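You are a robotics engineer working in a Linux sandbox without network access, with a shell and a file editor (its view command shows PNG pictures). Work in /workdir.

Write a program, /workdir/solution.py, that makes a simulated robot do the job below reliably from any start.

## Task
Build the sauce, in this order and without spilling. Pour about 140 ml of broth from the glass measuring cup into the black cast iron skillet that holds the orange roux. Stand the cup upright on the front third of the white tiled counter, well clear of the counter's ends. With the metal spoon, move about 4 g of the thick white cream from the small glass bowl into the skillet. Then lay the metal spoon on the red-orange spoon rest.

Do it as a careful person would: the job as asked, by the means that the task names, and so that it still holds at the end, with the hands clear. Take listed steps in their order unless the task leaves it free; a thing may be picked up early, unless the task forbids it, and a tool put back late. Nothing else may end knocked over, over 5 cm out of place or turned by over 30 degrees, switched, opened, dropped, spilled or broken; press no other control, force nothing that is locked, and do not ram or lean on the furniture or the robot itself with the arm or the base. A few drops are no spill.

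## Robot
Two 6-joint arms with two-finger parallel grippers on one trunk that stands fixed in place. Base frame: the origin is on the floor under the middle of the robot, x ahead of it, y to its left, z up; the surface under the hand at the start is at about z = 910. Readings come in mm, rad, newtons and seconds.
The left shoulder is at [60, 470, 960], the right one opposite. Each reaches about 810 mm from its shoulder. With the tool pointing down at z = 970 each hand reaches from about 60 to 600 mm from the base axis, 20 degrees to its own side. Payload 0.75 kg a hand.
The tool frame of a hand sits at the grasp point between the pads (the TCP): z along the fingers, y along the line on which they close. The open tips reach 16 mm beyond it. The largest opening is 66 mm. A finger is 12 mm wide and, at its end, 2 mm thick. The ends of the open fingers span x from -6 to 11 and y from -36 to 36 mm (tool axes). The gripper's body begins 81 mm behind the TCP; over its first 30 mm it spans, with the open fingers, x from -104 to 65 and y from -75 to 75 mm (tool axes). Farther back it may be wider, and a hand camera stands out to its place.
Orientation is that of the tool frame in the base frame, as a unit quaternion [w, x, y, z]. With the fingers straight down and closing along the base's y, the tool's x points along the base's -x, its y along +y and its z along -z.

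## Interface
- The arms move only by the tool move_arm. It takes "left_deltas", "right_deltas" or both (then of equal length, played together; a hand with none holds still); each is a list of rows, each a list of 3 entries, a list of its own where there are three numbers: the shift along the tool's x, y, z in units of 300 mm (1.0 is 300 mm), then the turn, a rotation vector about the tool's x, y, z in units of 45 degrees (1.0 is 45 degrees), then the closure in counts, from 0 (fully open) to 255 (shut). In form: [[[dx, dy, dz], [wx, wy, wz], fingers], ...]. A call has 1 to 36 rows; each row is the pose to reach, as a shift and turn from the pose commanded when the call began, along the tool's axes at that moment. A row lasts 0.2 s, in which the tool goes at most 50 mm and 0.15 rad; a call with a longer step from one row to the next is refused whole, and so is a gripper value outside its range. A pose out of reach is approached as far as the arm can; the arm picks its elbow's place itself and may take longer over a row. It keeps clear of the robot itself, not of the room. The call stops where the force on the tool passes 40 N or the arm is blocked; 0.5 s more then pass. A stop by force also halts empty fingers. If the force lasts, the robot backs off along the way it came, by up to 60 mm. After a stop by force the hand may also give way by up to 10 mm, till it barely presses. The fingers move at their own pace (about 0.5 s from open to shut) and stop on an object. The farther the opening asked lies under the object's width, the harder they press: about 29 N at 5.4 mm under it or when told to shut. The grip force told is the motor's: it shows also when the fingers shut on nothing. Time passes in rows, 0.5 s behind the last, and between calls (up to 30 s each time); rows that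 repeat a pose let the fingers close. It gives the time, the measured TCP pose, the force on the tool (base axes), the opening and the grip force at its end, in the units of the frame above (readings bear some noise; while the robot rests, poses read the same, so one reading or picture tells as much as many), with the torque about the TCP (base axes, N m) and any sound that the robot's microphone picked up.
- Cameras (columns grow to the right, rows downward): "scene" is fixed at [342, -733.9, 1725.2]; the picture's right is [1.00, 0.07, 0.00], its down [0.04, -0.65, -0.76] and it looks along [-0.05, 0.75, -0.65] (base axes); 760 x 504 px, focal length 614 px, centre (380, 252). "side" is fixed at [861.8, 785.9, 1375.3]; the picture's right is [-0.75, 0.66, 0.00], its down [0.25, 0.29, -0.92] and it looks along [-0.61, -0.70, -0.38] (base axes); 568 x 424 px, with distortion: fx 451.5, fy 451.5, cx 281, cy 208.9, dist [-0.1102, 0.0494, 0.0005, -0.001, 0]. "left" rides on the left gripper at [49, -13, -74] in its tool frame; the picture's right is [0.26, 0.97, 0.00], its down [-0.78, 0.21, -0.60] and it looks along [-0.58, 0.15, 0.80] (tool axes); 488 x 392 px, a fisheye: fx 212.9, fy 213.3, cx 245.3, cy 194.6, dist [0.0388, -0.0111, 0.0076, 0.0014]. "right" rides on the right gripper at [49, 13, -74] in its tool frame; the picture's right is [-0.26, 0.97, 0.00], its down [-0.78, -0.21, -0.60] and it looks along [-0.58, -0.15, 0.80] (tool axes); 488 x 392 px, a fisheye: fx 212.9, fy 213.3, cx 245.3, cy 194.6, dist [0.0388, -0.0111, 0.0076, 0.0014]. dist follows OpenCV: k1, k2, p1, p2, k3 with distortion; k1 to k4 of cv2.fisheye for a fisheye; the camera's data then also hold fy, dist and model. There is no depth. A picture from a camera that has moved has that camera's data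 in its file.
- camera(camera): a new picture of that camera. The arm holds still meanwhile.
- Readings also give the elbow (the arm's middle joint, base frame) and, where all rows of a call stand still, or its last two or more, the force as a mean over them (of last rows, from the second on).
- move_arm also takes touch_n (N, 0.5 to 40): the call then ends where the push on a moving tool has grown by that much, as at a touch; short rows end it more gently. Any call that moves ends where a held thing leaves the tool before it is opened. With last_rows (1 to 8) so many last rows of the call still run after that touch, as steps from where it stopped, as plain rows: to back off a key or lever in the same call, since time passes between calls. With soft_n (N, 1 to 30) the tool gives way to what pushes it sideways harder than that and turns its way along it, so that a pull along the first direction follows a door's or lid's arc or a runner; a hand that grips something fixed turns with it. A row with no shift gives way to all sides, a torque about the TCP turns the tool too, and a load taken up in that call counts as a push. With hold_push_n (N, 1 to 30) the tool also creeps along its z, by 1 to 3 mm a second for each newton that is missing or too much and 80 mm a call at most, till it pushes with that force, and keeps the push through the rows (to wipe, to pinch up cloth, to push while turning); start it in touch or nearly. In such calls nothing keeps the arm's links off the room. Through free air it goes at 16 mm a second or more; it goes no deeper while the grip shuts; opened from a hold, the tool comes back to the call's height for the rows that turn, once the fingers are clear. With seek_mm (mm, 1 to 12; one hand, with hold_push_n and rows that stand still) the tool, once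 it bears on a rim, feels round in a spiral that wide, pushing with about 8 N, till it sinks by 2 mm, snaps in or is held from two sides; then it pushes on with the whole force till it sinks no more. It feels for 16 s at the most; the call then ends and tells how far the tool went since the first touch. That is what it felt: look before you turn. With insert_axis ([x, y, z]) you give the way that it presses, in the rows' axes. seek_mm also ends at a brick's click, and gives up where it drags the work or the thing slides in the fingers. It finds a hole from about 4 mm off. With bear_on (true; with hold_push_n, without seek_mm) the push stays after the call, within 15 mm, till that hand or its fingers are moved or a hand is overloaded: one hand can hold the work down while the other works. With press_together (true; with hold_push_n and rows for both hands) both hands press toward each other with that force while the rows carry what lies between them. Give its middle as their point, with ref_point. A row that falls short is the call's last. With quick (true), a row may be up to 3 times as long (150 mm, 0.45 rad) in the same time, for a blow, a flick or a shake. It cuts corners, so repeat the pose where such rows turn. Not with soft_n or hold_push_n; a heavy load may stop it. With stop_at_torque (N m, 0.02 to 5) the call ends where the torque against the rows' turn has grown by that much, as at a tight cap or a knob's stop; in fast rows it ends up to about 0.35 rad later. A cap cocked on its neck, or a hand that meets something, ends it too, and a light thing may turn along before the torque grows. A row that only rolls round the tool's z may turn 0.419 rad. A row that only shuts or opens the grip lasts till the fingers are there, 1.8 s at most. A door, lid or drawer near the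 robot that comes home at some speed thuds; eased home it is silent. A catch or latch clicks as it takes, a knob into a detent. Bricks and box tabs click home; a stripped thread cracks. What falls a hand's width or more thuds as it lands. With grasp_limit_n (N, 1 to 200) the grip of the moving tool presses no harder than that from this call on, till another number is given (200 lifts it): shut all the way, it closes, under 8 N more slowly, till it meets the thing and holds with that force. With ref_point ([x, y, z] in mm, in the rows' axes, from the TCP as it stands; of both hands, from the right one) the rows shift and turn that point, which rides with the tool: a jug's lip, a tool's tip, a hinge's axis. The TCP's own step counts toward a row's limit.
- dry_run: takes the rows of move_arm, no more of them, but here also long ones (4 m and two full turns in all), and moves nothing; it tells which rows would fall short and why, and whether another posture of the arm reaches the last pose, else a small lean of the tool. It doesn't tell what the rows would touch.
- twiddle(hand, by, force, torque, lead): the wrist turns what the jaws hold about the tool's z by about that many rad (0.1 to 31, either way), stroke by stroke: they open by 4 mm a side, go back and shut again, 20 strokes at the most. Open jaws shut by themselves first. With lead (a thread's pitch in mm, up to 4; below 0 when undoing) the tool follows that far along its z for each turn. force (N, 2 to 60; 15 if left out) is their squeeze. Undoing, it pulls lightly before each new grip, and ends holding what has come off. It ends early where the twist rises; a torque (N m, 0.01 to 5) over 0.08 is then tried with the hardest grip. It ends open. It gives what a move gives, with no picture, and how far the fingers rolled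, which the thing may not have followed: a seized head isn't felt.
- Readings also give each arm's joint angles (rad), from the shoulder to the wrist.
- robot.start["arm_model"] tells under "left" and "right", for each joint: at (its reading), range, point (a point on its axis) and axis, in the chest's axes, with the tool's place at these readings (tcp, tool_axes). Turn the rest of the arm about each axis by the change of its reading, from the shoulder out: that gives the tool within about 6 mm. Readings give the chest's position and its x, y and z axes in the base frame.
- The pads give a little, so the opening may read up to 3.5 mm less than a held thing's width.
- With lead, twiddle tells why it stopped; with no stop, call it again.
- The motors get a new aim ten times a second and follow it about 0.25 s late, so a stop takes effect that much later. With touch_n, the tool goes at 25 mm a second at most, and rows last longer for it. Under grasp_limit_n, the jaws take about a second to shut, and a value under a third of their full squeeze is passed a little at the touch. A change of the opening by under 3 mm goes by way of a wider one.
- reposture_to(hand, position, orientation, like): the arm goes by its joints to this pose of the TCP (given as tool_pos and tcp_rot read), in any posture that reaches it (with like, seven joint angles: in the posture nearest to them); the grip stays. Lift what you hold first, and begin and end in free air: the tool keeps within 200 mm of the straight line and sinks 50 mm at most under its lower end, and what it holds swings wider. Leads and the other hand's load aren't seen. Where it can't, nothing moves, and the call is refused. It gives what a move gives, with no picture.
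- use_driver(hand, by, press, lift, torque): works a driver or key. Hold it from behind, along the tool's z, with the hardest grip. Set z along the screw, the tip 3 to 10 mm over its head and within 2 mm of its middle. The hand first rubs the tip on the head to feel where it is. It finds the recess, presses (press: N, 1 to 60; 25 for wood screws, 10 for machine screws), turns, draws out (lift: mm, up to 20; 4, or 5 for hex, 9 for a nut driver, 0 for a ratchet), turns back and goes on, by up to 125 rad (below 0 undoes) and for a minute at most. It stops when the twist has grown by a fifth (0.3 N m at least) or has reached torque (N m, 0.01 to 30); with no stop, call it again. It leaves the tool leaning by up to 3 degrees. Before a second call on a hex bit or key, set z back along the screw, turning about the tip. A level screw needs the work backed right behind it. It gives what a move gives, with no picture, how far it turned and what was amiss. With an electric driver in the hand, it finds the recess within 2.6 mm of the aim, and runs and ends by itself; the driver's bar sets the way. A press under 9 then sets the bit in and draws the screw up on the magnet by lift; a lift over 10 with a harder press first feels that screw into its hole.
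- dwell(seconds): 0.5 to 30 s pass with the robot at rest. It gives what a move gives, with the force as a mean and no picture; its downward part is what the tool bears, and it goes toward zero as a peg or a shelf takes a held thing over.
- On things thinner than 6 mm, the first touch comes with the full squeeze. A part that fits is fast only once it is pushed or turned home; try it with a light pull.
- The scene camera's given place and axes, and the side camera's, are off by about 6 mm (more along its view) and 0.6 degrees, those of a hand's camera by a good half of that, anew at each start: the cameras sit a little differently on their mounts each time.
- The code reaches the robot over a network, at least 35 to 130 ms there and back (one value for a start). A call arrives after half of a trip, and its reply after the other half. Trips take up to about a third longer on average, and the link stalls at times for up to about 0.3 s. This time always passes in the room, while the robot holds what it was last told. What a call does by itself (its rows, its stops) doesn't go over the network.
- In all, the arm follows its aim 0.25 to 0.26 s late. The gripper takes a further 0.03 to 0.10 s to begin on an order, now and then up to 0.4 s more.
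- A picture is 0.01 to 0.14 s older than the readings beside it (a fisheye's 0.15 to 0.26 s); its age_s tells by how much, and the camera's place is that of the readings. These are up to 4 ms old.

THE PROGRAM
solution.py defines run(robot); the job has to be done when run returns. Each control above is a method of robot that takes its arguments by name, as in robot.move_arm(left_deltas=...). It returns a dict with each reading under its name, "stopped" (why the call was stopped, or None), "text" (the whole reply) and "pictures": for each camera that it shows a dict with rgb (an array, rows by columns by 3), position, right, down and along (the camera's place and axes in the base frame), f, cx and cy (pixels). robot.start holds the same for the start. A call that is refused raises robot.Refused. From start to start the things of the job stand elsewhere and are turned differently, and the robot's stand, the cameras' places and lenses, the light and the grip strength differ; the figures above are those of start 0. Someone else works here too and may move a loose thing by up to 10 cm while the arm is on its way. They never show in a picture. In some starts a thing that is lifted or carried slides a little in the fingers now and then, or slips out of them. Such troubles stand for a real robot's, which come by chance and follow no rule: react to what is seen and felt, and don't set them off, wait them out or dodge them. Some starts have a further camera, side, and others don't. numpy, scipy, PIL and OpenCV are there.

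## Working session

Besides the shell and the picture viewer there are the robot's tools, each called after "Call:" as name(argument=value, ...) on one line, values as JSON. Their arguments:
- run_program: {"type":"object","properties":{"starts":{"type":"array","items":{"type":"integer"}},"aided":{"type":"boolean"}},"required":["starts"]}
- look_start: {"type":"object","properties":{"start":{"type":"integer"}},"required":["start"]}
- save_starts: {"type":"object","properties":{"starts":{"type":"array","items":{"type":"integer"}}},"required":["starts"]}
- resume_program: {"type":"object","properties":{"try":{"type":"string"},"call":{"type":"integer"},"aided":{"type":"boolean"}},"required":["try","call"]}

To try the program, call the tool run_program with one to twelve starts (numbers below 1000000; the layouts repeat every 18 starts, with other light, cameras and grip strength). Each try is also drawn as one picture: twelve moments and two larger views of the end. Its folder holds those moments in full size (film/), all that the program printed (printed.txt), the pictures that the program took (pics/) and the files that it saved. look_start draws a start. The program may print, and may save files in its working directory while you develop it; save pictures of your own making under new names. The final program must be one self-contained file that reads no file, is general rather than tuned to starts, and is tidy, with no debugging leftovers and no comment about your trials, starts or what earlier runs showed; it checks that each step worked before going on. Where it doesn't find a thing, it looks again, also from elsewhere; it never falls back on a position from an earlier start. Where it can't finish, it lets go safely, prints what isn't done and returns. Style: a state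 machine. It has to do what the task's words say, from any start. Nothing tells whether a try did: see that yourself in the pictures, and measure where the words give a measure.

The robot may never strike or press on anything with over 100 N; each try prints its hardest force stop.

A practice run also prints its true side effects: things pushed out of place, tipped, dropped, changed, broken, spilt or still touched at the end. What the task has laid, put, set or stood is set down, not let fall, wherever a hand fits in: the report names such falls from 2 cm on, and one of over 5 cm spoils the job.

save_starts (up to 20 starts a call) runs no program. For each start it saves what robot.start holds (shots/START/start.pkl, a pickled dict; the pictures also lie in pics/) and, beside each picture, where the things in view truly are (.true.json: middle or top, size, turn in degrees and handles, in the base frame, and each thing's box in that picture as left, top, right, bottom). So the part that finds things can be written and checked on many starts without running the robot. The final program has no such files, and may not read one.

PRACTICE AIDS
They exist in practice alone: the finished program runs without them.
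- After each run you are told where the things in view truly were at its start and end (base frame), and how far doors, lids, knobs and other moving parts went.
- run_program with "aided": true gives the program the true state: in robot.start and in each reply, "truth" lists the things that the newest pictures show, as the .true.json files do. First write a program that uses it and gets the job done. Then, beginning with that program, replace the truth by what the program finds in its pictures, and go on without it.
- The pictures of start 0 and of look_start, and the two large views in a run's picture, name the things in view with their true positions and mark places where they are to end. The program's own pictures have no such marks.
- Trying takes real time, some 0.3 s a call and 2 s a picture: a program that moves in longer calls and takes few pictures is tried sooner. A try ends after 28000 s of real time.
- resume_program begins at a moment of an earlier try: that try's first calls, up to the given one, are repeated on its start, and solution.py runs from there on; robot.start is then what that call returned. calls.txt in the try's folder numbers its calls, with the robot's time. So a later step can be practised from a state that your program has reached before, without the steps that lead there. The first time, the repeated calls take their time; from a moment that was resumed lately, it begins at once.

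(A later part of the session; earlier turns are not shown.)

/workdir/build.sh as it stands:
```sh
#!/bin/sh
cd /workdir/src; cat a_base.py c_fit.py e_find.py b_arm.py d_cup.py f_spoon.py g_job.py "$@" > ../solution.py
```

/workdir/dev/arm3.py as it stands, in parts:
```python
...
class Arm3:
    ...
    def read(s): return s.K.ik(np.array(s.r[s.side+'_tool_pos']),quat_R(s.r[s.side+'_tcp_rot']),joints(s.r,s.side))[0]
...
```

```bash
cd /workdir; cat src/a_base.py src/b_arm.py src/f_spoon.py
```

```text
"""Builds the sauce: pours the broth, stands the cup, adds the cream, lays the spoon on its rest.

Lengths are in mm, volumes in ml, masses in g. Named angles (yaw, pitch, roll, tilt) are in
degrees; joint angles and rotation vectors are in radians.
"""
import copy
from collections import Counter
from contextlib import suppress
from typing import Callable, NamedTuple

import cv2
import numpy as np
from scipy.spatial.transform import Rotation

BROTH_ML = 140.0
CREAM_G = 4.0
COUNTER_Z = 910.0
UP = np.array([0.0, 0.0, 1.0])


class Trouble(Exception):
    """A step did not work."""


# ---------------------------------------------------------------- geometry

def turn(vector):
    return Rotation.from_rotvec(np.asarray(vector, float)).as_matrix()


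def turn_vector(matrix):
    return Rotation.from_matrix(matrix).as_rotvec()


def attitude(yaw, pitch=0.0, roll=0.0):
    """Axes whose x heads to yaw and dips by pitch, rolled about that x."""
    return Rotation.from_euler("ZYX", [yaw, pitch, roll], degrees=True).as_matrix()


def tool_axes(yaw, pitch, roll=0.0):
    """Fingers heading to yaw and dipping by pitch; with no roll the camera is underneath."""
    return attitude(yaw, pitch + 90) @ attitude(roll)


def heading(yaw):
    return attitude(yaw)[:, 0]


def bearing(vector):
    return float(np.degrees(np.arctan2(vector[1], vector[0])))


def wrap(angle):
    return (angle + 180.0) % 360.0 - 180.0


def unit(vectors):
    return vectors / (np.linalg.norm(vectors, axis=-1, keepdims=True) + 1e-12)


def apart(a, b):
    """The level distance between two points."""
    return float(np.hypot(a[0] - b[0], a[1] - b[1]))


def grid(*ranges):
    return np.stack(np.meshgrid(*ranges), -1).reshape(-1, len(ranges)).astype(float)


def ease(count):
    t = np.arange(1, count + 1) / count
    return t * t * (3 - 2 * t)


class Pose:
    """A place and a set of axes; a @ b chains them, and pose(points) maps points."""

    def __init__(self, pos, rot=None):
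        self.pos = np.array(pos, float)
        self.rot = np.eye(3) if rot is None else rot

    def __call__(self, points):
        return np.asarray(points, float) @ self.rot.T + self.pos

    def __matmul__(self, other):
        return Pose(self(other.pos), self.rot @ other.rot)

    @classmethod
    def placing(cls, point, place, rot):
        """The pose with these axes that has one of its own points at a given place."""
        return cls(np.asarray(place, float) - rot @ np.asarray(point, float), rot)

    @classmethod
    def about(cls, point, rot, shift=(0, 0, 0)):
        """A turn about a point, and then a shift."""
        return cls.placing(point, np.add(point, shift), rot)

    def inverse(self):
        return Pose(-self.rot.T @ self.pos, self.rot.T)

    def shifted(self, shift):
        return Pose(self.pos + shift, self.rot)

    def angle_to(self, other):
        return float(np.linalg.norm(turn_vector(self.rot.T @ other.rot)))

    @property
    def yaw(self):
        return bearing(self.rot[:, 0])

    @property
    def pitch(self):
        return float(np.degrees(np.arctan2(-self.rot[2, 0], self.rot[2, 2])))


# ---------------------------------------------------------------- pictures

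class View:
    """A picture of a hand's fisheye camera, with the joint angles and poses it was taken at."""

    def __init__(self, picture, angles):
        self.rgb = np.asarray(picture["rgb"], np.float32)
        self.angles, self.tool, self.pose = angles, None, None
        self.focal = np.array([picture["f"], picture.get("fy", picture["f"])])
        self.centre = np.array([picture["cx"], picture["cy"]])
        self.dist = np.r_[1.0, picture["dist"]][::-1]
        lit = (cv2.blur(self.rgb.max(-1), (3, 3)) > 10).astype(np.uint8)
        self.clear = self.lit = cv2.erode(lit, np.ones((7, 7), np.uint8), borderValue=0) > 0

    def pixels_of(self, rays):
        across = np.hypot(rays[..., 0], rays[..., 1]) + 1e-9
        angle = np.arctan2(across, rays[..., 2])
        bent = angle * np.polyval(self.dist, angle ** 2)
        return rays[..., :2] * (bent / across)[..., None] * self.focal + self.centre

    def project(self, points):
        return self.pixels_of(self.pose.inverse()(points))

    def without(self, *bodies):
        """This view with what lies behind some bodies left out; each is the hull of its points."""
        mask = np.zeros(self.lit.shape, np.uint8)
        for points in bodies:
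            cv2.fillConvexPoly(mask, cv2.convexHull(np.round(self.project(points)).astype(np.int32)), 1)
        view = copy.copy(self)
        view.clear = self.clear & (cv2.dilate(mask, np.ones((9, 9), np.uint8)) == 0)
        return view


def sample(image, pixels):
    """The image's values at an array (rows, columns, 2) of pixels; zero outside it."""
    pixels = pixels.astype(np.float32)
    return cv2.remap(np.asarray(image, np.float32), pixels[..., 0], pixels[..., 1], cv2.INTER_LINEAR)


def straight_edges(view):
    """The planes through the camera and each straight edge: normals, lengths, middle rays."""
    grey = np.sqrt(view.rgb[..., 1:].mean(-1) * 255)
    detector = cv2.createLineSegmentDetector(cv2.LSD_REFINE_STD, 0.8, 0.6, 1.2)
    focal, half = 260.0, 300
    u, v = np.meshgrid(np.arange(-half, half + 1.0), np.arange(-half, half + 1.0))
    rays = np.dstack([u, v, np.full(u.shape, focal)])
    found = [np.zeros((0, 2, 3))]
    for aside in ([-0.45, -0.6, 0], [-0.45, 0.6, 0], [0.45, -0.6, 0], [0.45, 0.6, 0]):
        flat = sample(grey, view.pixels_of(rays @ turn(aside).T)).astype(np.uint8)
        lines = detector.detect(flat)[0]
        if lines is not None:
            ends = np.dstack([lines.reshape(-1, 2, 2) - half, np.full((len(lines), 2), focal)])
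            found.append(unit(ends @ turn(aside).T))
    ends = np.concatenate(found)
    normals = np.cross(ends[:, 0], ends[:, 1])
    lengths = np.linalg.norm(normals, axis=1)
    if not len(ends):
        return normals, lengths, normals
    keep = (lengths > 0.18) & (sample(view.clear, view.pixels_of(ends)) > 0.5).all(1)
    return unit(normals[keep]), lengths[keep], unit(ends[keep].mean(1))


# ---------------------------------------------------------------- arms

JOINTS = [0, 1, 3, 4, 5, 6]
OPEN, AJAR, NARROW, SHUT = 0, 130, 170, 255
FINGERTIP = np.array([5.3, 0.0, 16.0])
FINGER_END = np.array([[15.6, 44.2, -10], [10.4, 32.9, 16], [0.3, 32.8, 16], [-8.4, 35.0, -10]])
FINGER = np.vstack([[[-25, 95, -70], [10, 95, -55], [24, 72, -30], [25, 60, -22], [17.5, 48, -19]], FINGER_END,
                    [[-28, 39, -68], [-25, 95, -70]]])
NARROW_HAND = np.array([FINGERTIP + [across * (6 + 0.35 * back), side * (14 + 0.7 * back), -back]
                        for back in range(0, 71, 5) for across in (-1, 0, 1) for side in (-1, 0, 1)])
BODY_ROW = 330


def fit_mount(views, mount):
    """The camera's pose on the hand, from the ends of the open fingers against the brightest background."""
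    view = copy.copy(views[0])
    view.pose, view.clear = mount, view.lit
    image = np.max([brightness(each) for each in views], 0)

    def moved(values):
        return mount @ Pose(values[:3], turn(values[3:]))

    def finger(side):
        outline = polyline(FINGER_END * [1, side, 1], 2.5)[::side]
        return Edge(view, image, lambda values: (mount @ moved(values).inverse())(outline), 1, 0.1)

    fit = Fit([finger(1), finger(-1)], np.zeros(6), [3, 3, 6, 0.005, 0.005, 0.005])
    if min(fit.support) < 0.5:
        raise Trouble("the fingers do not show against the counter")
    return moved(fit.values)


def fit_offsets(chain, mount, views):
    """Six joint offsets and a turn of the camera that make the room's straight edges square."""
    spread = np.radians([0.8, 0.4, 0.4, 3.0, 3.0, 3.0, 0.2, 0.2, 0.2])
    edges = [straight_edges(view) for view in views]
    lengths = np.concatenate([length for _, length, _ in edges])
    if len(lengths) < 30:
        raise Trouble("too few straight edges are in view")

    def state(offsets):
        parts = []
        for view, (normals, _, middles) in zip(views, edges):
            tool, slope = chain.motion(view.angles + offsets[:6])
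            rot = tool.rot @ turn(offsets[6:]) @ mount.rot
            planes = normals @ rot.T
            parts.append((planes, np.cross(planes[:, None], np.eye(3)) @ np.hstack([slope[3:], tool.rot]),
                          middles @ rot.T))
        planes, slopes, middles = (np.concatenate(part) for part in zip(*parts))
        return planes, slopes, np.hypot(0.0012 / lengths[:, None] * np.sqrt(1 - middles ** 2), 0.002)

    offsets, rows = np.zeros(9), np.arange(len(lengths))
    planes, slopes, sigma = state(offsets)
    trials = np.radians(grid(*[np.arange(-10.5, 11, 1.5)] * 3))
    miss = (planes + np.einsum("nkj,tj->tnk", slopes[..., 3:6], trials)) / np.hypot(sigma, 0.016)
    offsets[3:6] = trials[(np.exp(-0.5 * miss ** 2).max(-1) @ lengths ** 1.5).argmax()]
    for step in range(25):
        planes, slopes, sigma = state(offsets)
        width = np.hypot(sigma, 0.016 * 0.8 ** step)
        axis = np.abs(planes / width).argmin(1)
        miss, width, slope = planes[rows, axis], width[rows, axis], slopes[rows, axis]
        weight = np.exp(-0.125 * (miss / width) ** 2) / width ** 2
        offsets -= np.linalg.solve((slope.T * weight) @ slope + np.diag(spread ** -2),
                                   slope.T @ (weight * miss) + offsets / spread ** 2)
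    return offsets


class Chain:
    """The kinematics of one arm."""

    def __init__(self, start, side):
        model = start["arm_model"][side]
        chest = Pose(start["chest position"], np.array(start["chest axes"]).T)
        self.zero = np.array(model["at"])[JOINTS]
        self.low, self.high = np.array(model["range"])[JOINTS].T
        self.points = chest(np.array(model["point"])[JOINTS])
        self.axes = unit(np.array(model["axis"])[JOINTS] @ chest.rot.T)
        self.tool = chest @ Pose(model["tcp"], turn(turn_vector(np.array(model["tool_axes"]).T)))
        self.shoulder = self.points[0]

    def motion(self, angles):
        """The tool's pose and its Jacobian."""
        link, axes, points = Pose([0, 0, 0]), [], []
        turns = turn(self.axes * (angles - self.zero)[:, None])
        for axis, point, rot in zip(self.axes, self.points, turns):
            axes.append(link.rot @ axis)
            points.append(link(point))
            link = link @ Pose.about(point, rot)
        tool = link @ self.tool
        return tool, np.hstack([np.cross(axes, tool.pos - points), axes]).T

    def forward(self, angles):
        return self.motion(angles)[0]

    def inverse(self, goal, seed, margin=0.0):
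        """The joint angles nearest to the goal, and whether they reach it."""
        angles, scale = np.array(seed, float), np.array([300, 300, 300, 1, 1, 1.0])
        for _ in range(40):
            tool, slope = self.motion(angles)
            miss = np.r_[goal.pos - tool.pos, turn_vector(goal.rot @ tool.rot.T)] / scale
            if np.abs(miss).max() < 2e-4:
                break
            slope = slope / scale[:, None]
            step = slope.T @ np.linalg.solve(slope @ slope.T + 1e-4 * np.eye(6), miss)
            step *= min(1, 0.4 / (np.abs(step).max() + 1e-12))
            angles = np.clip(angles + step, self.low + margin, self.high - margin)
        return angles, np.abs(miss).max() < 1e-3


class Arm:
    """Moves one hand in true coordinates, making up for joint offsets, sag and friction."""

    FRICTION_BAND = np.array([0.005, 0.011, 0.008, 0.005, 0.005, 0.006])

    def __init__(self, robot, side):
        self.robot, self.side = robot, side
        self.chain = Chain(robot.start, side)
        self.reply, self.grip = robot.start, OPEN
        self.offsets, self.calibrated = np.zeros(6), False
        self.lag = np.column_stack([np.zeros(6), self.FRICTION_BAND])
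        self.lag_cov = np.array([np.diag([0.006 ** 2, 0.002 ** 2])] * 6)
        self.sense = np.zeros(6)
        self.commanded, self.aim = self.reading(), self.reading()
        picture = robot.start["pictures"][side]
        axes = turn(turn_vector(np.column_stack([picture["right"], picture["down"], picture["along"]])))
        self.mount = Pose([48.7, 13.0 if side == "right" else -13.0, -74.0], self.pose().rot.T @ axes)

    def reading(self):
        w, x, y, z = self.reply[f"{self.side}_tcp_rot"]
        told = Pose(self.reply[f"{self.side}_tool_pos"], Rotation.from_quat([x, y, z, w]).as_matrix())
        return self.chain.inverse(told, np.array(self.reply[f"{self.side}_joint angles"])[JOINTS], -0.3)[0]

    def pose(self):
        return self.chain.forward(self.reading() + self.offsets)

    def goal(self):
        return self.chain.forward(self.aim)

    def width(self):
        return self.reply[f"{self.side}_width"]

    def look(self):
        picture = self.robot.camera(camera=self.side)["pictures"][self.side]
        view = View(picture, self.reading())
        self.place(view)
        return view

    def place(self, view):
        """Gives a view its pose, and hides the fingers in it."""
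        view.tool = self.chain.forward(view.angles + self.offsets)
        view.pose = view.tool @ self.mount
        view.clear = view.lit & ~self.finger_mask(view)

    def finger_mask(self, view):
        mask = np.zeros(view.lit.shape, np.uint8)
        for side in (1, -1):
            outline = (FINGER - [0, (66 - self.width()) / 2, 0]) * [1, side, 1]
            pixels = view.project(view.tool(polyline(outline, 4)))
            cv2.fillPoly(mask, [np.round(pixels).astype(np.int32)], 1)
        mask[BODY_ROW:] = 1
        return cv2.dilate(mask, np.ones((7, 7), np.uint8)) > 0

    def calibrate(self, views):
        """Finds the camera's place from the open fingers, and the joint offsets from the room's edges."""
        self.mount = fit_mount(views, self.mount)
        for view in views:
            self.place(view)
        found = fit_offsets(self.chain, self.mount, views)
        self.aim = self.aim + found[:6]
        self.chain.low, self.chain.high = self.chain.low + found[:6], self.chain.high + found[:6]
        self.offsets, self.calibrated = found[:6], True
        self.mount = Pose.placing(self.mount.inverse()(FINGERTIP), FINGERTIP, turn(found[6:]) @ self.mount.rot)
        for view in views:
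            self.place(view)

    def solve(self, goal, margin=0.03):
        """Joint angles for a pose, elbow up; None where there are none."""
        swing = np.sign(self.chain.axes[0, 2]) * np.radians(bearing(goal.pos - self.chain.shoulder))
        for roll in (self.aim[5], -2, 0, 2):
            angles, reached = self.chain.inverse(goal, [swing, 0, 1.5, 0, 1.3, roll], margin)
            if reached and abs(angles[3]) < 2.2:
                return angles
        return None

    def raised(self, pose, height):
        """A pose that much higher, with the fingers turned toward straight down as far as the reach needs."""
        lean = np.cross(UP, pose.rot[:, 2])
        poses = [Pose(pose.pos + max(height, 0) * UP, turn(share * lean) @ pose.rot) for share in (0, 0.5, 1)]
        return next((each for each in poses if self.solve(each, 0.05) is not None), poses[0])

    def lift(self, z, **options):
        """Goes up to a height over the counter."""
        height = COUNTER_Z + z - self.goal().pos[2]
        if height > 1:
            self.go(self.raised(self.goal(), height), **options)

    def send(self, commands, **options):
        """Plays joint commands as rows; tells whether all of them ran."""
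        limit = np.array([47, 0.14]) * (3 if options.get("quick") else 1)
        rows, last = [], self.commanded
        for angles in commands:
            a, b = self.chain.forward(last), self.chain.forward(angles)
            excess = (np.array([np.linalg.norm(b.pos - a.pos), a.angle_to(b)]) / limit).max()
            parts = 1 if excess < 1 else int(np.ceil(1.3 * excess))
            rows += [last + (angles - last) * (k + 1) / parts for k in range(parts)]
            last = angles
        for first in range(0, len(rows), 36):
            back = self.chain.forward(self.commanded).inverse()
            steps = [back @ self.chain.forward(angles) for angles in rows[first:first + 36]]
            deltas = [[(step.pos / 300).tolist(), (turn_vector(step.rot) * 4 / np.pi).tolist(), self.grip]
                      for step in steps]
            self.reply = self.robot.move_arm(**{f"{self.side}_deltas": deltas}, **options)
            self.commanded = rows[first:first + 36][-1]
            if self.reply["stopped"] or "out of reach" in self.reply["text"]:
                self.commanded = self.reading()
                self.aim = self.commanded + self.offsets
                self.lag_cov[:, 0, 0] += 0.01 ** 2
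                return False
        return True

    def follow(self, aims, hold=1, learn=True, **options):
        """Follows true joint angles, and learns from the lag that is left at the end."""
        before = last = self.reading() + self.offsets
        commands = []
        for aim in aims:
            moved = np.abs(aim - last) > 0.0015
            self.sense = np.where(moved, np.sign(aim - last), self.sense)
            last = np.where(moved, aim, last)
            commands.append(aim - self.offsets - self.lag[:, 0] + 0.85 * self.sense * self.lag[:, 1])
        self.aim = aims[-1]
        if not self.send(commands + commands[-1:] * hold, **options):
            raise Trouble(f"the {self.side} arm was stopped ({self.reply['stopped'] or 'out of reach'})")
        if learn:
            lag = self.reading() - self.commanded
            self.lag_cov[:, 0, 0] += (0.002 + 0.01 * min(0.5, np.abs(self.aim - before)[1:].max())) ** 2
            for joint, cov in enumerate(self.lag_cov):
                row = np.array([1, -self.sense[joint]])
                gain = cov @ row / (row @ cov @ row + 0.002 ** 2)
                self.lag[joint] += gain * (lag[joint] - row @ self.lag[joint])
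                cov -= np.outer(gain, row @ cov)

    def trace(self, poses, **options):
        """Goes through tool poses, one to a row."""
        aims = [self.aim]
        for pose in poses:
            angles, reached = self.chain.inverse(pose, aims[-1])
            if not reached:
                raise Trouble(f"the {self.side} arm cannot reach {np.round(pose.pos)}")
            aims.append(angles)
        self.follow(aims[1:], **options)

    def go(self, goal, about=(0, 0, 0), step=35.0, swivel=0.11, **options):
        """Moves so that one point of the tool's frame runs along a straight line."""
        start = self.goal()
        a, b, twist = start(about), goal(about), turn_vector(start.rot.T @ goal.rot)
        way = np.linalg.norm(b - a) + np.linalg.norm(about) * np.linalg.norm(twist)
        count = int(np.ceil(1.5 * max(1, way / step, np.linalg.norm(twist) / swivel)))
        self.trace([Pose.placing(about, a + (b - a) * t, start.rot @ turn(twist * t)) for t in ease(count)],
                   **options)

    def swing(self, goal, pace=1.0):
        """Moves through free air by the joints."""
        end = self.solve(goal)
        if end is None:
            raise Trouble(f"the {self.side} arm cannot reach {np.round(goal.pos)}")
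        poses = [self.chain.forward(self.aim + (end - self.aim) * t) for t in np.linspace(0, 1, 21)]
        rows = 20 * max(max(np.linalg.norm(a.pos - b.pos) / 100, a.angle_to(b) / 0.35)
                        for a, b in zip(poses, poses[1:]))
        self.follow([self.aim + (end - self.aim) * t for t in ease(int(1.5 * rows / pace) + 2)], quick=True)

    def settle(self, within=1.5):
        for _ in range(3):
            now, goal = self.pose(), self.goal()
            if np.linalg.norm(now.pos - goal.pos) < within and now.angle_to(goal) < 0.012:
                break
            self.follow([self.aim])

    def set_grip(self, grip, rows=3):
        self.grip = grip
        self.send([self.commanded] * rows)




# ---------------------------------------------------------------- the spoon, its rest and the cream
# The spoon's frame lies on the counter under its middle, with x toward the tip; the rest's x points to its head.

SPOON_HANDLE = [(30, 2.9, 16), (16, 2.6, 17.5), (0, 2.8, 15.5), (-40, 4.4, 10), (-70, 5.3, 5.5), (-88, 5.2, 3),
                (-93, 4, 2), (-94.5, 0, 2)]
SPOON_HEAD = [(x, half, 14.5) for x, half in [
    (33.5, 0), (35.4, 6.9), (40.2, 12.9), (46, 16.4), (53, 18.9), (60, 19.8), (68, 19.2), (76, 17.1), (84, 13.5),
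    (90, 9.3), (93.5, 4.7), (94.5, 0)]]
REST_RIM = [(x, half, 12) for x, half in [
    (-115, 0), (-113, 9), (-107, 17), (-98, 21.5), (-90, 22), (-40, 23), (-15, 24), (0, 27), (15, 33), (30, 40.5),
    (45, 46), (65, 49), (82, 46.5), (97, 38), (108, 25), (114, 10), (115, 0)]]
SPOON_TIP = np.array([94.5, 0.0, 14.5])
SPOON_DISH = np.array([62.0, 0.0, 4.0])
SPOON_PINCH = np.array([16.0, 0.0, 17.5])
SPOON_GRASP = Pose.placing(FINGERTIP, [16, 0, 5.5], tool_axes(180, 115))
SPOON_PULLS = [Pose.about([16, 0, 5.5], attitude(0, pitch, roll), (2 + 0.12 * abs(roll)) * UP) @ SPOON_GRASP
               for roll in (0, 15, -15, 30, -30) for pitch in (0, 20)]
SPOON_SLIDE = ([1.2, 0.5, 0.8, 0.7, 1.5, 2], [3, 1, 2, 2, 7, 8])
REST_DRUMS = [(65, 50), (10, 32), (-25, 25), (-60, 25), (-92, 25)]
CREAM_Z = 29.7
DIP_DEPTH = 10.7
GRAMS_PER_MM = 2.0

SPOON = Shape("spoon", [Outline(mirrored(SPOON_HANDLE, 5), brightness, 0, 0.06),
                        Outline(mirrored(SPOON_HEAD, 3), brightness, 0, 0.06)], turns=True)
SPOON_BODY = np.vstack([outline.points for outline in SPOON.outlines])
REST = Shape("spoon rest", [Outline(mirrored(REST_RIM, 6), redness, -1, 0.15)], turns=True)
BOWL = Shape("bowl of cream", [Outline(circle(46.8, CREAM_Z), brightness, -1, 0.02),
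                               Outline(circle(56.8, 43.2), brightness, 1, 0.03)])


def measure_held_spoon(view, hold, spread):
    """The spoon's pose in the hand, and how well the view bears it out."""
    def held(values):
        return hold @ Pose.about(SPOON_PINCH, attitude(*values[3:]), values[:3])

    curves = [mirrored(SPOON_HEAD, 2), polyline(SPOON_HANDLE[:2], 2), polyline(SPOON_HANDLE[:2], 2) * [1, -1, 1]]
    edges = [Edge(view, brightness(view), lambda values, curve=curve: (view.tool @ held(values))(curve), 0, 0.05)
             for curve in curves]
    fit = Fit(edges, np.zeros(6), spread)
    return held(fit.values), fit.support[0] * min(1, fit.seen[0] / 0.5)


def cream_on_spoon(view, hold):
    """The mass of the drop of cream in the spoon's head, from the size of its outline."""
    spoon = view.tool @ hold

    def outline(values):
        x, y, width, stretch = values
        return spoon(circle(width, 0, 48) * [stretch, 1, 1] + [x, y, 11])

    edge = Edge(view, brightness(view), outline, -1, 0.06)
    fits = [Fit([edge], [66, 0, width, 1.15], [4, 1.5, 1.5, 0.12], tries=2) for width in (7, 9.5, 12, 14.5)]
    fit = max(fits, key=lambda each: each.support[0])
    if fit.support[0] < 0.6:
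        return 0.0
    return 3.1 * (fit.values[2] / 11.0) ** 4.5
```

```bash
cd /workdir; cat src/c_fit.py src/e_find.py src/d_cup.py src/z_rec.py
```

```text
# ---------------------------------------------------------------- fitting outlines

def brightness(view):
    return view.rgb.max(-1) / 255


def warmth(view):
    """Near 1 for broth, roux and the spoon rest; near 0 for white, grey and black."""
    red, blue = view.rgb[..., 0], view.rgb[..., 2]
    return (red - blue) / (red + 40)


def glow(view):
    """High for what is both bright and orange."""
    return (view.rgb[..., 0] - view.rgb[..., 2]) / 255


def yellowness(view):
    """Near 1 for broth and roux, near 0 for the spoon rest and for white."""
    green, blue = view.rgb[..., 1], view.rgb[..., 2]
    return np.clip((green - blue) / (green + 40) - 0.2, 0, 1) * 1.6


def redness(view):
    """Near 1 for the spoon rest, near 0 for broth and for white."""
    red, green = view.rgb[..., 0], view.rgb[..., 1]
    return np.clip((red - green) / (red + 40) - 0.15, 0, 1) * 2


def circle(radius, z, count=72, span=(0, 360)):
    """Points of a level circle, anticlockwise from above."""
    angles = np.radians(np.linspace(*span, count))
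    return np.column_stack([radius * np.cos(angles), radius * np.sin(angles), np.full(count, float(z))])


def polyline(corners, spacing):
    corners = np.asarray(corners, float)
    way = np.r_[0, np.cumsum(np.linalg.norm(np.diff(corners, axis=0), axis=1))]
    at = np.linspace(0, way[-1], int(way[-1] / spacing) + 2)
    return np.column_stack([np.interp(at, way, corners[:, k]) for k in range(3)])


def mirrored(profile, spacing):
    """The outline, anticlockwise from above, given by rows of x, half width and height."""
    half = np.array(profile, float)
    return polyline(np.vstack([half * [1, -1, 1], half[::-1]]), spacing)


def edge_field(image, seen, sign, contrast):
    """The slope of an image as a complex number of size up to 1, with its angle doubled if it has no sign."""
    slope = (cv2.Sobel(image, -1, 1, 0) + 1j * cv2.Sobel(image, -1, 0, 1)) * seen / (4 * contrast)
    slope = slope / np.sqrt(np.abs(slope) ** 2 + 1)
    slope = slope * sign if sign else slope ** 2
    return [cv2.GaussianBlur(part, (0, 0), 0.7) for part in (slope.real, slope.imag)]


class Edge:
    """A curve that should lie on an edge of an image.

    curve(values) gives its points, anticlockwise as the camera sees them. Outwards the image
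    rises (sign 1), falls (-1) or does either (0). shown(values) tells which points nothing hides.
    """

    def __init__(self, view, image, curve, sign, contrast, shown=None):
        self.view, self.curve, self.sign, self.contrast, self.shown = view, curve, sign, contrast, shown
        self.image = cv2.GaussianBlur(np.asarray(image, np.float32), (0, 0), 0.7)
        self.clear = view.clear.astype(np.float32)

    def pixels(self, values):
        pixels = self.view.project(self.curve(values))
        return (pixels[1:] + pixels[:-1]) / 2

    def normals(self, values):
        return unit(np.diff(self.view.project(self.curve(values)), axis=0))[:, ::-1] * [-1, 1]

    def unhidden(self, values):
        shown = np.ones(len(self.curve(values)), bool) if self.shown is None else self.shown(values)
        return shown[1:] & shown[:-1]

    def agreement(self, values, changes):
        """How much edge runs along the curve, for each of many small changes of the values."""
        pixels, normals = self.pixels(values), self.normals(values) @ [1, 1j]
        slope = np.array([self.pixels(values + step) - pixels for step in np.eye(len(values)) * 1e-3]) / 1e-3
        trials = pixels + np.tensordot(changes, slope, 1)
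        normals = normals ** (1 if self.sign else 2) * self.unhidden(values)
        real, imaginary = edge_field(self.image, self.clear, self.sign, self.contrast)
        return sample(real, trials) @ normals.real + sample(imaginary, trials) @ normals.imag

    def search(self, values, reach):
        """For each point: its outward normal, the edge's pixel, whether it is in view, and its weight."""
        offsets = np.arange(-reach - 1.5, reach + 1.6, 0.5)
        middles, normals = self.pixels(values), self.normals(values)
        lines = middles[:, None] + normals[:, None] * offsets[:, None]
        clear, profile = sample(self.clear, lines) > 0.5, sample(self.image, lines)
        visible = clear[:, np.abs(offsets) <= 3].all(1) & self.unhidden(values)
        rise = (profile[:, 4:] - profile[:, :-4]) * clear[:, 2:-2]
        rise, offsets = np.abs(rise) if self.sign == 0 else self.sign * rise, offsets[2:-2]
        before, at, after = rise[:, :-2], rise[:, 1:-1], rise[:, 2:]
        merit = (at >= before) * (at > after) * np.sqrt(np.maximum(at, 0)) / (1 + (offsets[1:-1] / reach) ** 2)
        pick = np.arange(len(merit)), merit.argmax(1)
        finer = (after - before)[pick] / (4 * np.maximum((2 * at - before - after)[pick], 1e-6))
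        found = middles + normals * (offsets[1:-1][pick[1]] + np.clip(finer, -0.25, 0.25))[:, None]
        weight = np.clip(at[pick] / self.contrast - 0.5, 0, 1) * (merit[pick] > 0) * visible
        return normals, found, visible, weight


class Fit:
    """Moves a model's values, which are expected within their spread, until its curves lie on their edges.

    support tells for each edge what share of its points in view found it, and seen what share is in view.
    """

    def __init__(self, edges, expected, spread, tries=5, reaches=(4, 3, 2, 2)):
        self.edges, self.expected, self.spread = edges, np.array(expected, float), np.array(spread, float)
        draws = np.random.default_rng(0).normal(size=(6000, len(spread)))
        merits = sum(edge.agreement(self.expected, draws * self.spread) for edge in edges)
        starts = self.expected + self.spread * draws[np.argsort(-merits)[:tries]]
        self.values = max((self.descend(start, reaches) for start in [self.expected, *starts]), key=self.merit)
        tallies = [self.tally(edge, self.values) for edge in edges]
        self.support = [float(hits.sum() / max(visible.sum(), 1)) for hits, visible in tallies]
        self.seen = [float(visible.mean()) for _, visible in tallies]

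    @staticmethod
    def tally(edge, values):
        normals, found, visible, weight = edge.search(values, 2)
        return weight * np.exp(-((edge.pixels(values) - found) * normals).sum(1) ** 4 / 2), visible

    def merit(self, values):
        hits = sum(self.tally(edge, values)[0].sum() for edge in self.edges)
        return hits - 0.5 * (((values - self.expected) / self.spread) ** 2).sum()

    def descend(self, values, reaches):
        for reach in reaches:
            searches = [edge.search(values, reach) for edge in self.edges]
            normals, found, _, weights = (np.concatenate(part) for part in zip(*searches))

            def misses(at):
                return ((np.concatenate([edge.pixels(at) for edge in self.edges]) - found) * normals).sum(1)

            miss = misses(values)
            slope = np.column_stack([misses(values + 0.01 * step) - miss for step in np.diag(self.spread)]) / 0.01
            shift = np.zeros(len(values))
            for width in (1.0, 0.6, 0.4, 0.3):
                weight = weights / (1 + ((miss + slope @ shift) / (width * reach)) ** 2) ** 2 / (0.5 * reach) ** 2
                shift = -np.linalg.solve((slope.T * weight) @ slope + np.eye(len(values)),
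                                         slope.T @ (weight * miss) + (values - self.expected) / self.spread)
            values = values + shift * self.spread
        return values


# ---------------------------------------------------------------- finding things on the counter

SURE = 0.5
CUP_SETBACK = 132.0


class Outline(NamedTuple):
    """A closed curve of a thing, how it shows (see Edge), and by how much its height may be off."""
    points: np.ndarray
    image: Callable
    sign: int
    contrast: float
    slack: float = 0.0


class Sighting(NamedTuple):
    sureness: float
    pose: Pose
    support: float


def standing(place, yaw=0.0):
    return Pose([place[0], place[1], COUNTER_Z], attitude(yaw))


def clearance(points, drums):
    """How far some points keep from upright drums, each given by its foot, radius and height."""
    return min(np.maximum(np.hypot(*(points - foot)[:, :2].T) - radius, (points - foot)[:, 2] - height).min()
               for foot, radius, height in drums)


def top_view(view, image, xs, ys, z):
    """An image as it lies on a level plane, with rows along y, and where the camera sees that plane well."""
    x, y = np.meshgrid(xs, ys)
    points = np.dstack([x, y, np.full(x.shape, z)])
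    pixels, rays = view.project(points), unit(view.pose.pos - points)
    return sample(image, pixels), (sample(view.clear, pixels) > 0.99) & (rays[..., 2] > 0.55)


class Shape:
    """A thing that stands on the counter, known by its outlines."""

    CELL = 2.0

    def __init__(self, name, outlines, turns=False):
        self.name, self.outlines, self.turns = name, outlines, turns
        self.radius = max(np.linalg.norm(outline.points[:, :2], axis=1).max() for outline in outlines)

    def match(self, view, middle, reach, yaws):
        """The pose near a point at which the outlines run along the most edges."""
        rim = int(self.radius / self.CELL) + 2
        cells = np.arange(-int(reach / self.CELL) - rim, int(reach / self.CELL) + rim + 1) * self.CELL
        layers = []
        for outline in self.outlines:
            image = cv2.GaussianBlur(outline.image(view), (0, 0), 0.7)
            flat, seen = top_view(view, image, middle[0] + cells, middle[1] + cells,
                                  middle[2] + outline.points[:, 2].mean())
            seen = cv2.erode(seen.astype(np.float32), np.ones((3, 3)))
            layers.append(edge_field(flat, seen, outline.sign, outline.contrast) + [seen])
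        best = -1.0, None
        for yaw in yaws:
            along = shown = 0
            for outline, layer in zip(self.outlines, layers):
                points = outline.points[:, :2] @ [1, 1j] * np.exp(1j * np.radians(yaw)) / self.CELL
                normals = np.exp(1j * np.angle(-1j * np.diff(points)) * (1 if outline.sign else 2))
                spots = np.round((points[1:] + points[:-1]) / 2) + rim * (1 + 1j)
                kernels = np.zeros((2 * rim + 1, 2 * rim + 1, 3), np.float32)
                np.add.at(kernels, (spots.imag.astype(int), spots.real.astype(int)),
                          np.column_stack([normals.real, normals.imag, np.abs(normals)]) / len(spots))
                sums = [cv2.matchTemplate(layer[k], kernels[..., k], cv2.TM_CCORR) for k in range(3)]
                along, shown = along + sums[0] + sums[1], shown + sums[2]
            scores = along / (0.6 * shown + 0.4 * len(layers))
            row, column = np.unravel_index(scores.argmax(), scores.shape)
            if scores[row, column] > best[0]:
                best = scores[row, column], Pose(middle + [cells[rim + column], cells[rim + row], 0], attitude(yaw))
        return best[1]

    def fit(self, view, guess, enough=0.6):
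        """How sure it is that the thing stands near a guess, if that much of it is in view, and its pose."""
        def pose_of(values):
            return Pose(guess.pos + values[:3], attitude(guess.yaw + values[3]))

        def edge(outline):
            def curve(values):
                return pose_of(values)(outline.points + values[4] * outline.slack * UP)

            return Edge(view, outline.image(view), curve, outline.sign, outline.contrast)

        fit = Fit([edge(each) for each in self.outlines], np.zeros(5), [2.5, 2.5, 2, 1.5 if self.turns else 0.01, 1])
        sureness = np.prod(fit.support) ** (1 / len(fit.support)) * min(1, np.mean(fit.seen) / enough)
        return Sighting(float(sureness), pose_of(fit.values), float(np.mean(fit.support)))

    def sight(self, view, guess=None, enough=0.6):
        """The thing as one view shows it: near the guess if it is still there, else anywhere."""
        near = Sighting(0.0, None, 0.0) if guess is None else self.fit(view, guess, enough)
        if near.sureness > 0.7:
            return near
        yaws = range(0, 360, 4) if self.turns else [0]
        found = self.fit(view, self.match(view, standing(view.pose.pos).pos, 260, yaws))
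        return found if found.sureness >= 1.2 * near.sureness else near


def bare_counter(views, xs, ys):
    """Where any of the views shows plain white counter, with rows along y."""
    bare = np.zeros((len(ys), len(xs)), bool)
    for view in views:
        light, seen = top_view(view, cv2.medianBlur(brightness(view), 5), xs, ys, COUNTER_Z)
        if seen.any():
            warm = top_view(view, cv2.medianBlur(warmth(view), 5), xs, ys, COUNTER_Z)[0]
            bare |= seen & (light > 0.6 * np.percentile(light[seen], 85)) & (warm < 0.3)
    return bare


def place_for_cup(views, cup, pan):
    """The free spot nearest to the cup that is in the counter's front third and far from its ends."""
    cell = 4.0
    xs, ys = np.arange(100, 600, cell), cup.pos[1] + np.arange(-400, 400, cell)
    x, y = np.meshgrid(xs, ys)
    bare = bare_counter(views, xs, ys) | (np.hypot(x - cup.pos[0], y - cup.pos[1]) < 85)
    share = bare.mean(0)
    edge = int(np.argmax(share[4:] - share[:-4])) + 2
    middle = min(edge + int(CUP_SETBACK / cell), len(xs) - 1)
    room = cv2.distanceTransform(bare.astype(np.uint8), cv2.DIST_L2, 5)[:, middle] * cell
    run = np.r_[ys[bare[:, edge + 5:middle].mean(1) > 0.7], pan.pos[1]]
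    fits = (room > 70) & (ys > run.min() + 170) & (ys < run.max() - 170)
    if not fits.any():
        raise Trouble("no free spot is seen on the front of the counter")
    return np.array([xs[middle], min(ys[fits], key=lambda at: abs(at - cup.pos[1])), COUNTER_Z])


# ---------------------------------------------------------------- the skillet, the cup and its broth
# The cup's frame stands on the middle of its foot, with x toward the spout. The fingers pinch the
# handle's bar, and the cup's wall leans on their tips.

CUP_RIM = (47.8, 96.8)
CUP_BEAD = (46.5, 92.5, 2.3)
CUP_LIP = np.array([56.0, 0.0, 96.0])
CUP_BRIM = (46.0, 96.5)
CUP_BAR = np.array([-65.0, 0.0, 68.0])
CUP_TAPER = 0.108
CUP_BODY = np.vstack([circle(52, 97, 24), circle(40, 0, 24), CUP_LIP])
CUP_SPOUT = [(41.4, 23.9, 96.8), (46.5, 17, 96.8), (53, 9.3, 96.5), (57, 4, 96), (58, 0, 96)]
CUP_HANDLE = [(-52, 6, 82), (-69, 6, 76), (-72, 3, 72), (-72, 0, 72)]
CUP_GRASP = Pose.placing(FINGERTIP, [-46.2, 0, 40], tool_axes(0, 56, 180))
CUP_FROM_ABOVE = Shape("measuring cup", [
    Outline(circle(*CUP_RIM, 60, (30, 330)), brightness, 1, 0.08),
    Outline(mirrored(CUP_SPOUT, 3), brightness, 1, 0.08),
    Outline(mirrored(CUP_HANDLE, 3)[::-1], brightness, 1, 0.05)], turns=True)


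class HeldCup(NamedTuple):
    merit: float
    support: float
    hold: Pose
    level: float


def pan_shape(broth):
    """The skillet with so much broth on its roux."""
    return Shape("skillet", [Outline(circle(105.3 + broth / 70, 13.8 + broth / 45), glow, -1, 0.08, 1.0),
                             Outline(circle(127, 51), brightness, 1, 0.08)])


def cup_radius(level):
    return 33.5 + CUP_TAPER * level


def cup_volume(level):
    return np.pi * (cup_radius(level) ** 3 - cup_radius(8) ** 3) / (3000 * CUP_TAPER)


def cup_level(volume):
    return ((volume * 3000 * CUP_TAPER / np.pi + cup_radius(8) ** 3) ** (1 / 3) - cup_radius(0)) / CUP_TAPER


def level_kept(tilt):
    """The level at which the broth stops running when the cup is tipped toward its spout."""
    return CUP_BRIM[1] - CUP_BRIM[0] * np.tan(np.radians(tilt))


def tilt_keeping(level):
    return float(np.degrees(np.arctan2(CUP_BRIM[1] - level, CUP_BRIM[0])))


def cup_shape(level):
    return Shape("measuring cup", [Outline(circle(cup_radius(level), level), yellowness, -1, 0.15, 4.0),
                                   Outline(circle(*CUP_RIM), brightness, 1, 0.08)])


def broth_edge(view, state):
    """The edge of the broth, as far as it is seen through the cup's mouth.

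    state(values) gives the cup's pose, the level, and the two slopes of the sloshing surface.
    """
    def ring(values):
        cup, level, slosh = state(values)
        spokes, up = circle(1, 0, 90), np.r_[slosh, 1] @ cup.rot
        drop = spokes @ up / up[2]
        radius = cup_radius(level) / (1 + CUP_TAPER * drop)
        return cup(spokes * radius[:, None] + np.outer(level - radius * drop, UP))

    def shown(values):
        back = state(values)[0].inverse()
        points, eye = back(ring(values)), back(view.pose.pos)
        mouth = points + (eye - points) * ((CUP_RIM[1] - points[:, 2]) / (eye[2] - points[:, 2]))[:, None]
        return np.linalg.norm(mouth[:, :2], axis=1) < 43

    return Edge(view, warmth(view), ring, -1, 0.1, shown)


def bead_edge(view, state):
    """The inner outline of the rim's near side, which is dark against the broth."""
    middle = circle(*CUP_BEAD[:2], 50, (115, 245))
    along = np.cross(UP, middle)

    def outline(values):
        cup = state(values)[0]
        return cup(middle + CUP_BEAD[2] * unit(np.cross(cup.inverse()(view.pose.pos) - middle, along)))

    return Edge(view, brightness(view), outline, -1, 0.1)


def measure_standing_cup(view, guess, level):
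    """The cup's pose and the broth's level, from a view straight above it."""
    def state(values):
        return guess.shifted(values[:3]), values[3], [0, 0]

    rim = Edge(view, brightness(view), lambda values: state(values)[0](circle(*CUP_RIM)), 1, 0.08)
    fit = Fit([rim, broth_edge(view, state)], [0, 0, 0, level], [3, 3, 2, 8])
    if min(fit.support) < SURE or min(fit.seen) < 0.6:
        raise Trouble("the cup does not stand under the camera")
    middle = state(fit.values)[0].pos
    sighting = CUP_FROM_ABOVE.fit(view, CUP_FROM_ABOVE.match(view, middle, 2, range(0, 360, 2)))
    if sighting.sureness < SURE:
        raise Trouble("the cup's spout and handle are not seen")
    return Pose(middle, sighting.pose.rot), float(fit.values[3])


def measure_held_cup(view, hold, level, level_spread, pivot, spread):
    """The cup's pose in the hand and the broth's level, if the cup may have slid so far and turned about a pivot."""
    def held(values):
        return hold @ Pose.about(pivot, attitude(*values[3:6]), values[:3])

    def state(values):
        return view.tool @ held(values), values[6], values[7:]

    fit = Fit([broth_edge(view, state), bead_edge(view, state)], [0, 0, 0, 0, 0, 0, level, 0, 0],
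              [*spread, level_spread, 0.015, 0.015])
    return HeldCup(fit.merit(fit.values), float(np.sqrt(np.prod(fit.support))), held(fit.values), float(fit.values[6]))


def track_held_cup(view, hold, level, level_spread):
    """The held cup as a view shows it; a far slide is believed only if it fits clearly better than a small one."""
    near = measure_held_cup(view, hold, level, level_spread, CUP_BAR, [0.5, 0.3, 0.6, 1.2, 0.7, 0.3])
    far = measure_held_cup(view, hold, level, level_spread, [-50, 0, 50], [1.5, 0.5, 4, 2, 7, 0.5])
    return far if far.merit > near.merit + 6 and far.support > SURE else near


# ================================================================ development wrapper
import pickle as _pickle, time as _time, traceback as _tb, inspect as _inspect
np.set_printoptions(suppress=True, linewidth=220, precision=2)
LOG = []
JOBS = []
_NAMES = ('measuring cup', 'spoon', 'prep bowl', 'spoon rest', 'cast iron skillet', 'front counter')
TRUTH = {}
_OUT = []
_print = print
def dbg(*a):
    if not _OUT: _OUT.append(open('debug.txt', 'w'))
    _print(*[round(float(x), 2) if isinstance(x, (float, np.floating)) else x for x in a], file=_OUT[0], flush=True)
def print(*a):
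    _print(*a); dbg('>>>', *a)
def _tag():
    f = _inspect.currentframe(); out = []
    while f:
        if isinstance(f.f_locals.get('self'), Job) and f.f_code.co_name not in ('run', '<lambda>'): out.append(f.f_code.co_name)
        f = f.f_back
    return '.'.join(out[::-1])
def _state():
    j = JOBS[0]; o = {}
    for k, v in j.__dict__.items():
        if isinstance(v, Pose): o[k] = (v.pos.copy(), v.rot.copy())
        elif isinstance(v, (float, np.floating, np.ndarray)): o[k] = v
    return o


class Recorder:
    def __init__(s, robot):
        s._r = robot; s.start = robot.start; s.Refused = robot.Refused; s.n = 0; s.note(robot.start)

    def note(s, r):
        for t in r.get('truth') or []:
            if t['name'] in _NAMES: TRUTH[t['name']] = t

    def __getattr__(s, name):
        def call(**kw):
            t = _time.time(); r = getattr(s._r, name)(**kw); s.n += 1; s.note(r)
            LOG.append(dict(kind=name, n=s.n, kw=kw, wall=_time.time() - t, tag=_tag(), r=dict(r)))
            if name != 'camera':
                extra = [l for l in r['text'].split('\n') if not l.startswith(('time', 'left_', 'right_', 'chest', 'left joints', 'right joints'))]
                if extra: dbg('   #', s.n, extra)
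            return r
        return call


_look, _follow, _grip, _init = Arm.look, Arm.follow, Arm.set_grip, Job.__init__
def _short(n):
    t = TRUTH.get(n)
    return t and (t['centre'], t['yaw'], t['tilt'], t['foot_top_z'][0])
def look(s, *a, **k):
    v = _look(s, *a, **k)
    LOG[-1].update(side=s.side, pos=v.pose.pos, rot=v.pose.rot, reading=s.reading(), offsets=s.offsets.copy(), mount=(s.mount.pos.copy(), s.mount.rot.copy()), truth=dict(TRUTH), width=s.width(), job=_state())
    dbg(f"   [pic {sum(e['kind']=='camera' for e in LOG)-1} call {LOG[-1]['n']} {s.side} {LOG[-1]['tag']}]", _short('spoon' if s.side == 'left' else 'measuring cup'))
    return v
def show(s):
    p, g = s.pose(), s.goal(); r = s.reply; e = LOG[-1]
    e.update(side=s.side, pos=p.pos, rot=p.rot, truth=dict(TRUTH))
    dbg(f"   #{e['n']} t={r['time']} w{e['wall']:.0f} {s.side[0]} {e['tag']} aim {np.round(g.pos,1)} err {np.round(p.pos-g.pos,1)} rot {np.round(np.degrees(turn_vector(p.rot@g.rot.T)),1)} F {r[s.side+'_force']} w {s.width()} q {np.round(s.aim,2)}", _short('spoon' if s.side == 'left' else 'measuring cup'))
def follow(s, *a, **k):
    _follow(s, *a, **k); show(s)
def set_grip(s, *a, **k):
    _grip(s, *a, **k); show(s)
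def init(s, robot):
    _init(s, robot); JOBS[:] = [s]
Arm.look, Arm.follow, Arm.set_grip, Job.__init__ = look, follow, set_grip, init
_run = run
def run(robot):
    t = _time.time()
    try:
        _run(Recorder(robot))
    except Exception:
        print(_tb.format_exc()[-900:])
    finally:
        _pickle.dump(LOG, open('log.pkl', 'wb')); _pickle.dump(dict(globals().get('START') or robot.start), open('start.pkl', 'wb'))
        _pickle.dump({a.side: (a.offsets, a.mount.pos, a.mount.rot) for a in (JOBS[0].left, JOBS[0].right)}, open('cal.pkl', 'wb'))
        print('wall', round(_time.time() - t), 'began', _time.strftime('%H:%M:%S', _time.gmtime(t)))
```

```bash
cd /workdir; ./build.sh z_rec.py; python -c "import ast;ast.parse(open('solution.py').read())"; df -h . | tail -1; du -sh runs
```

```text
/dev/vda        252G  4.8G   77G   6% /
3.2G	runs
```

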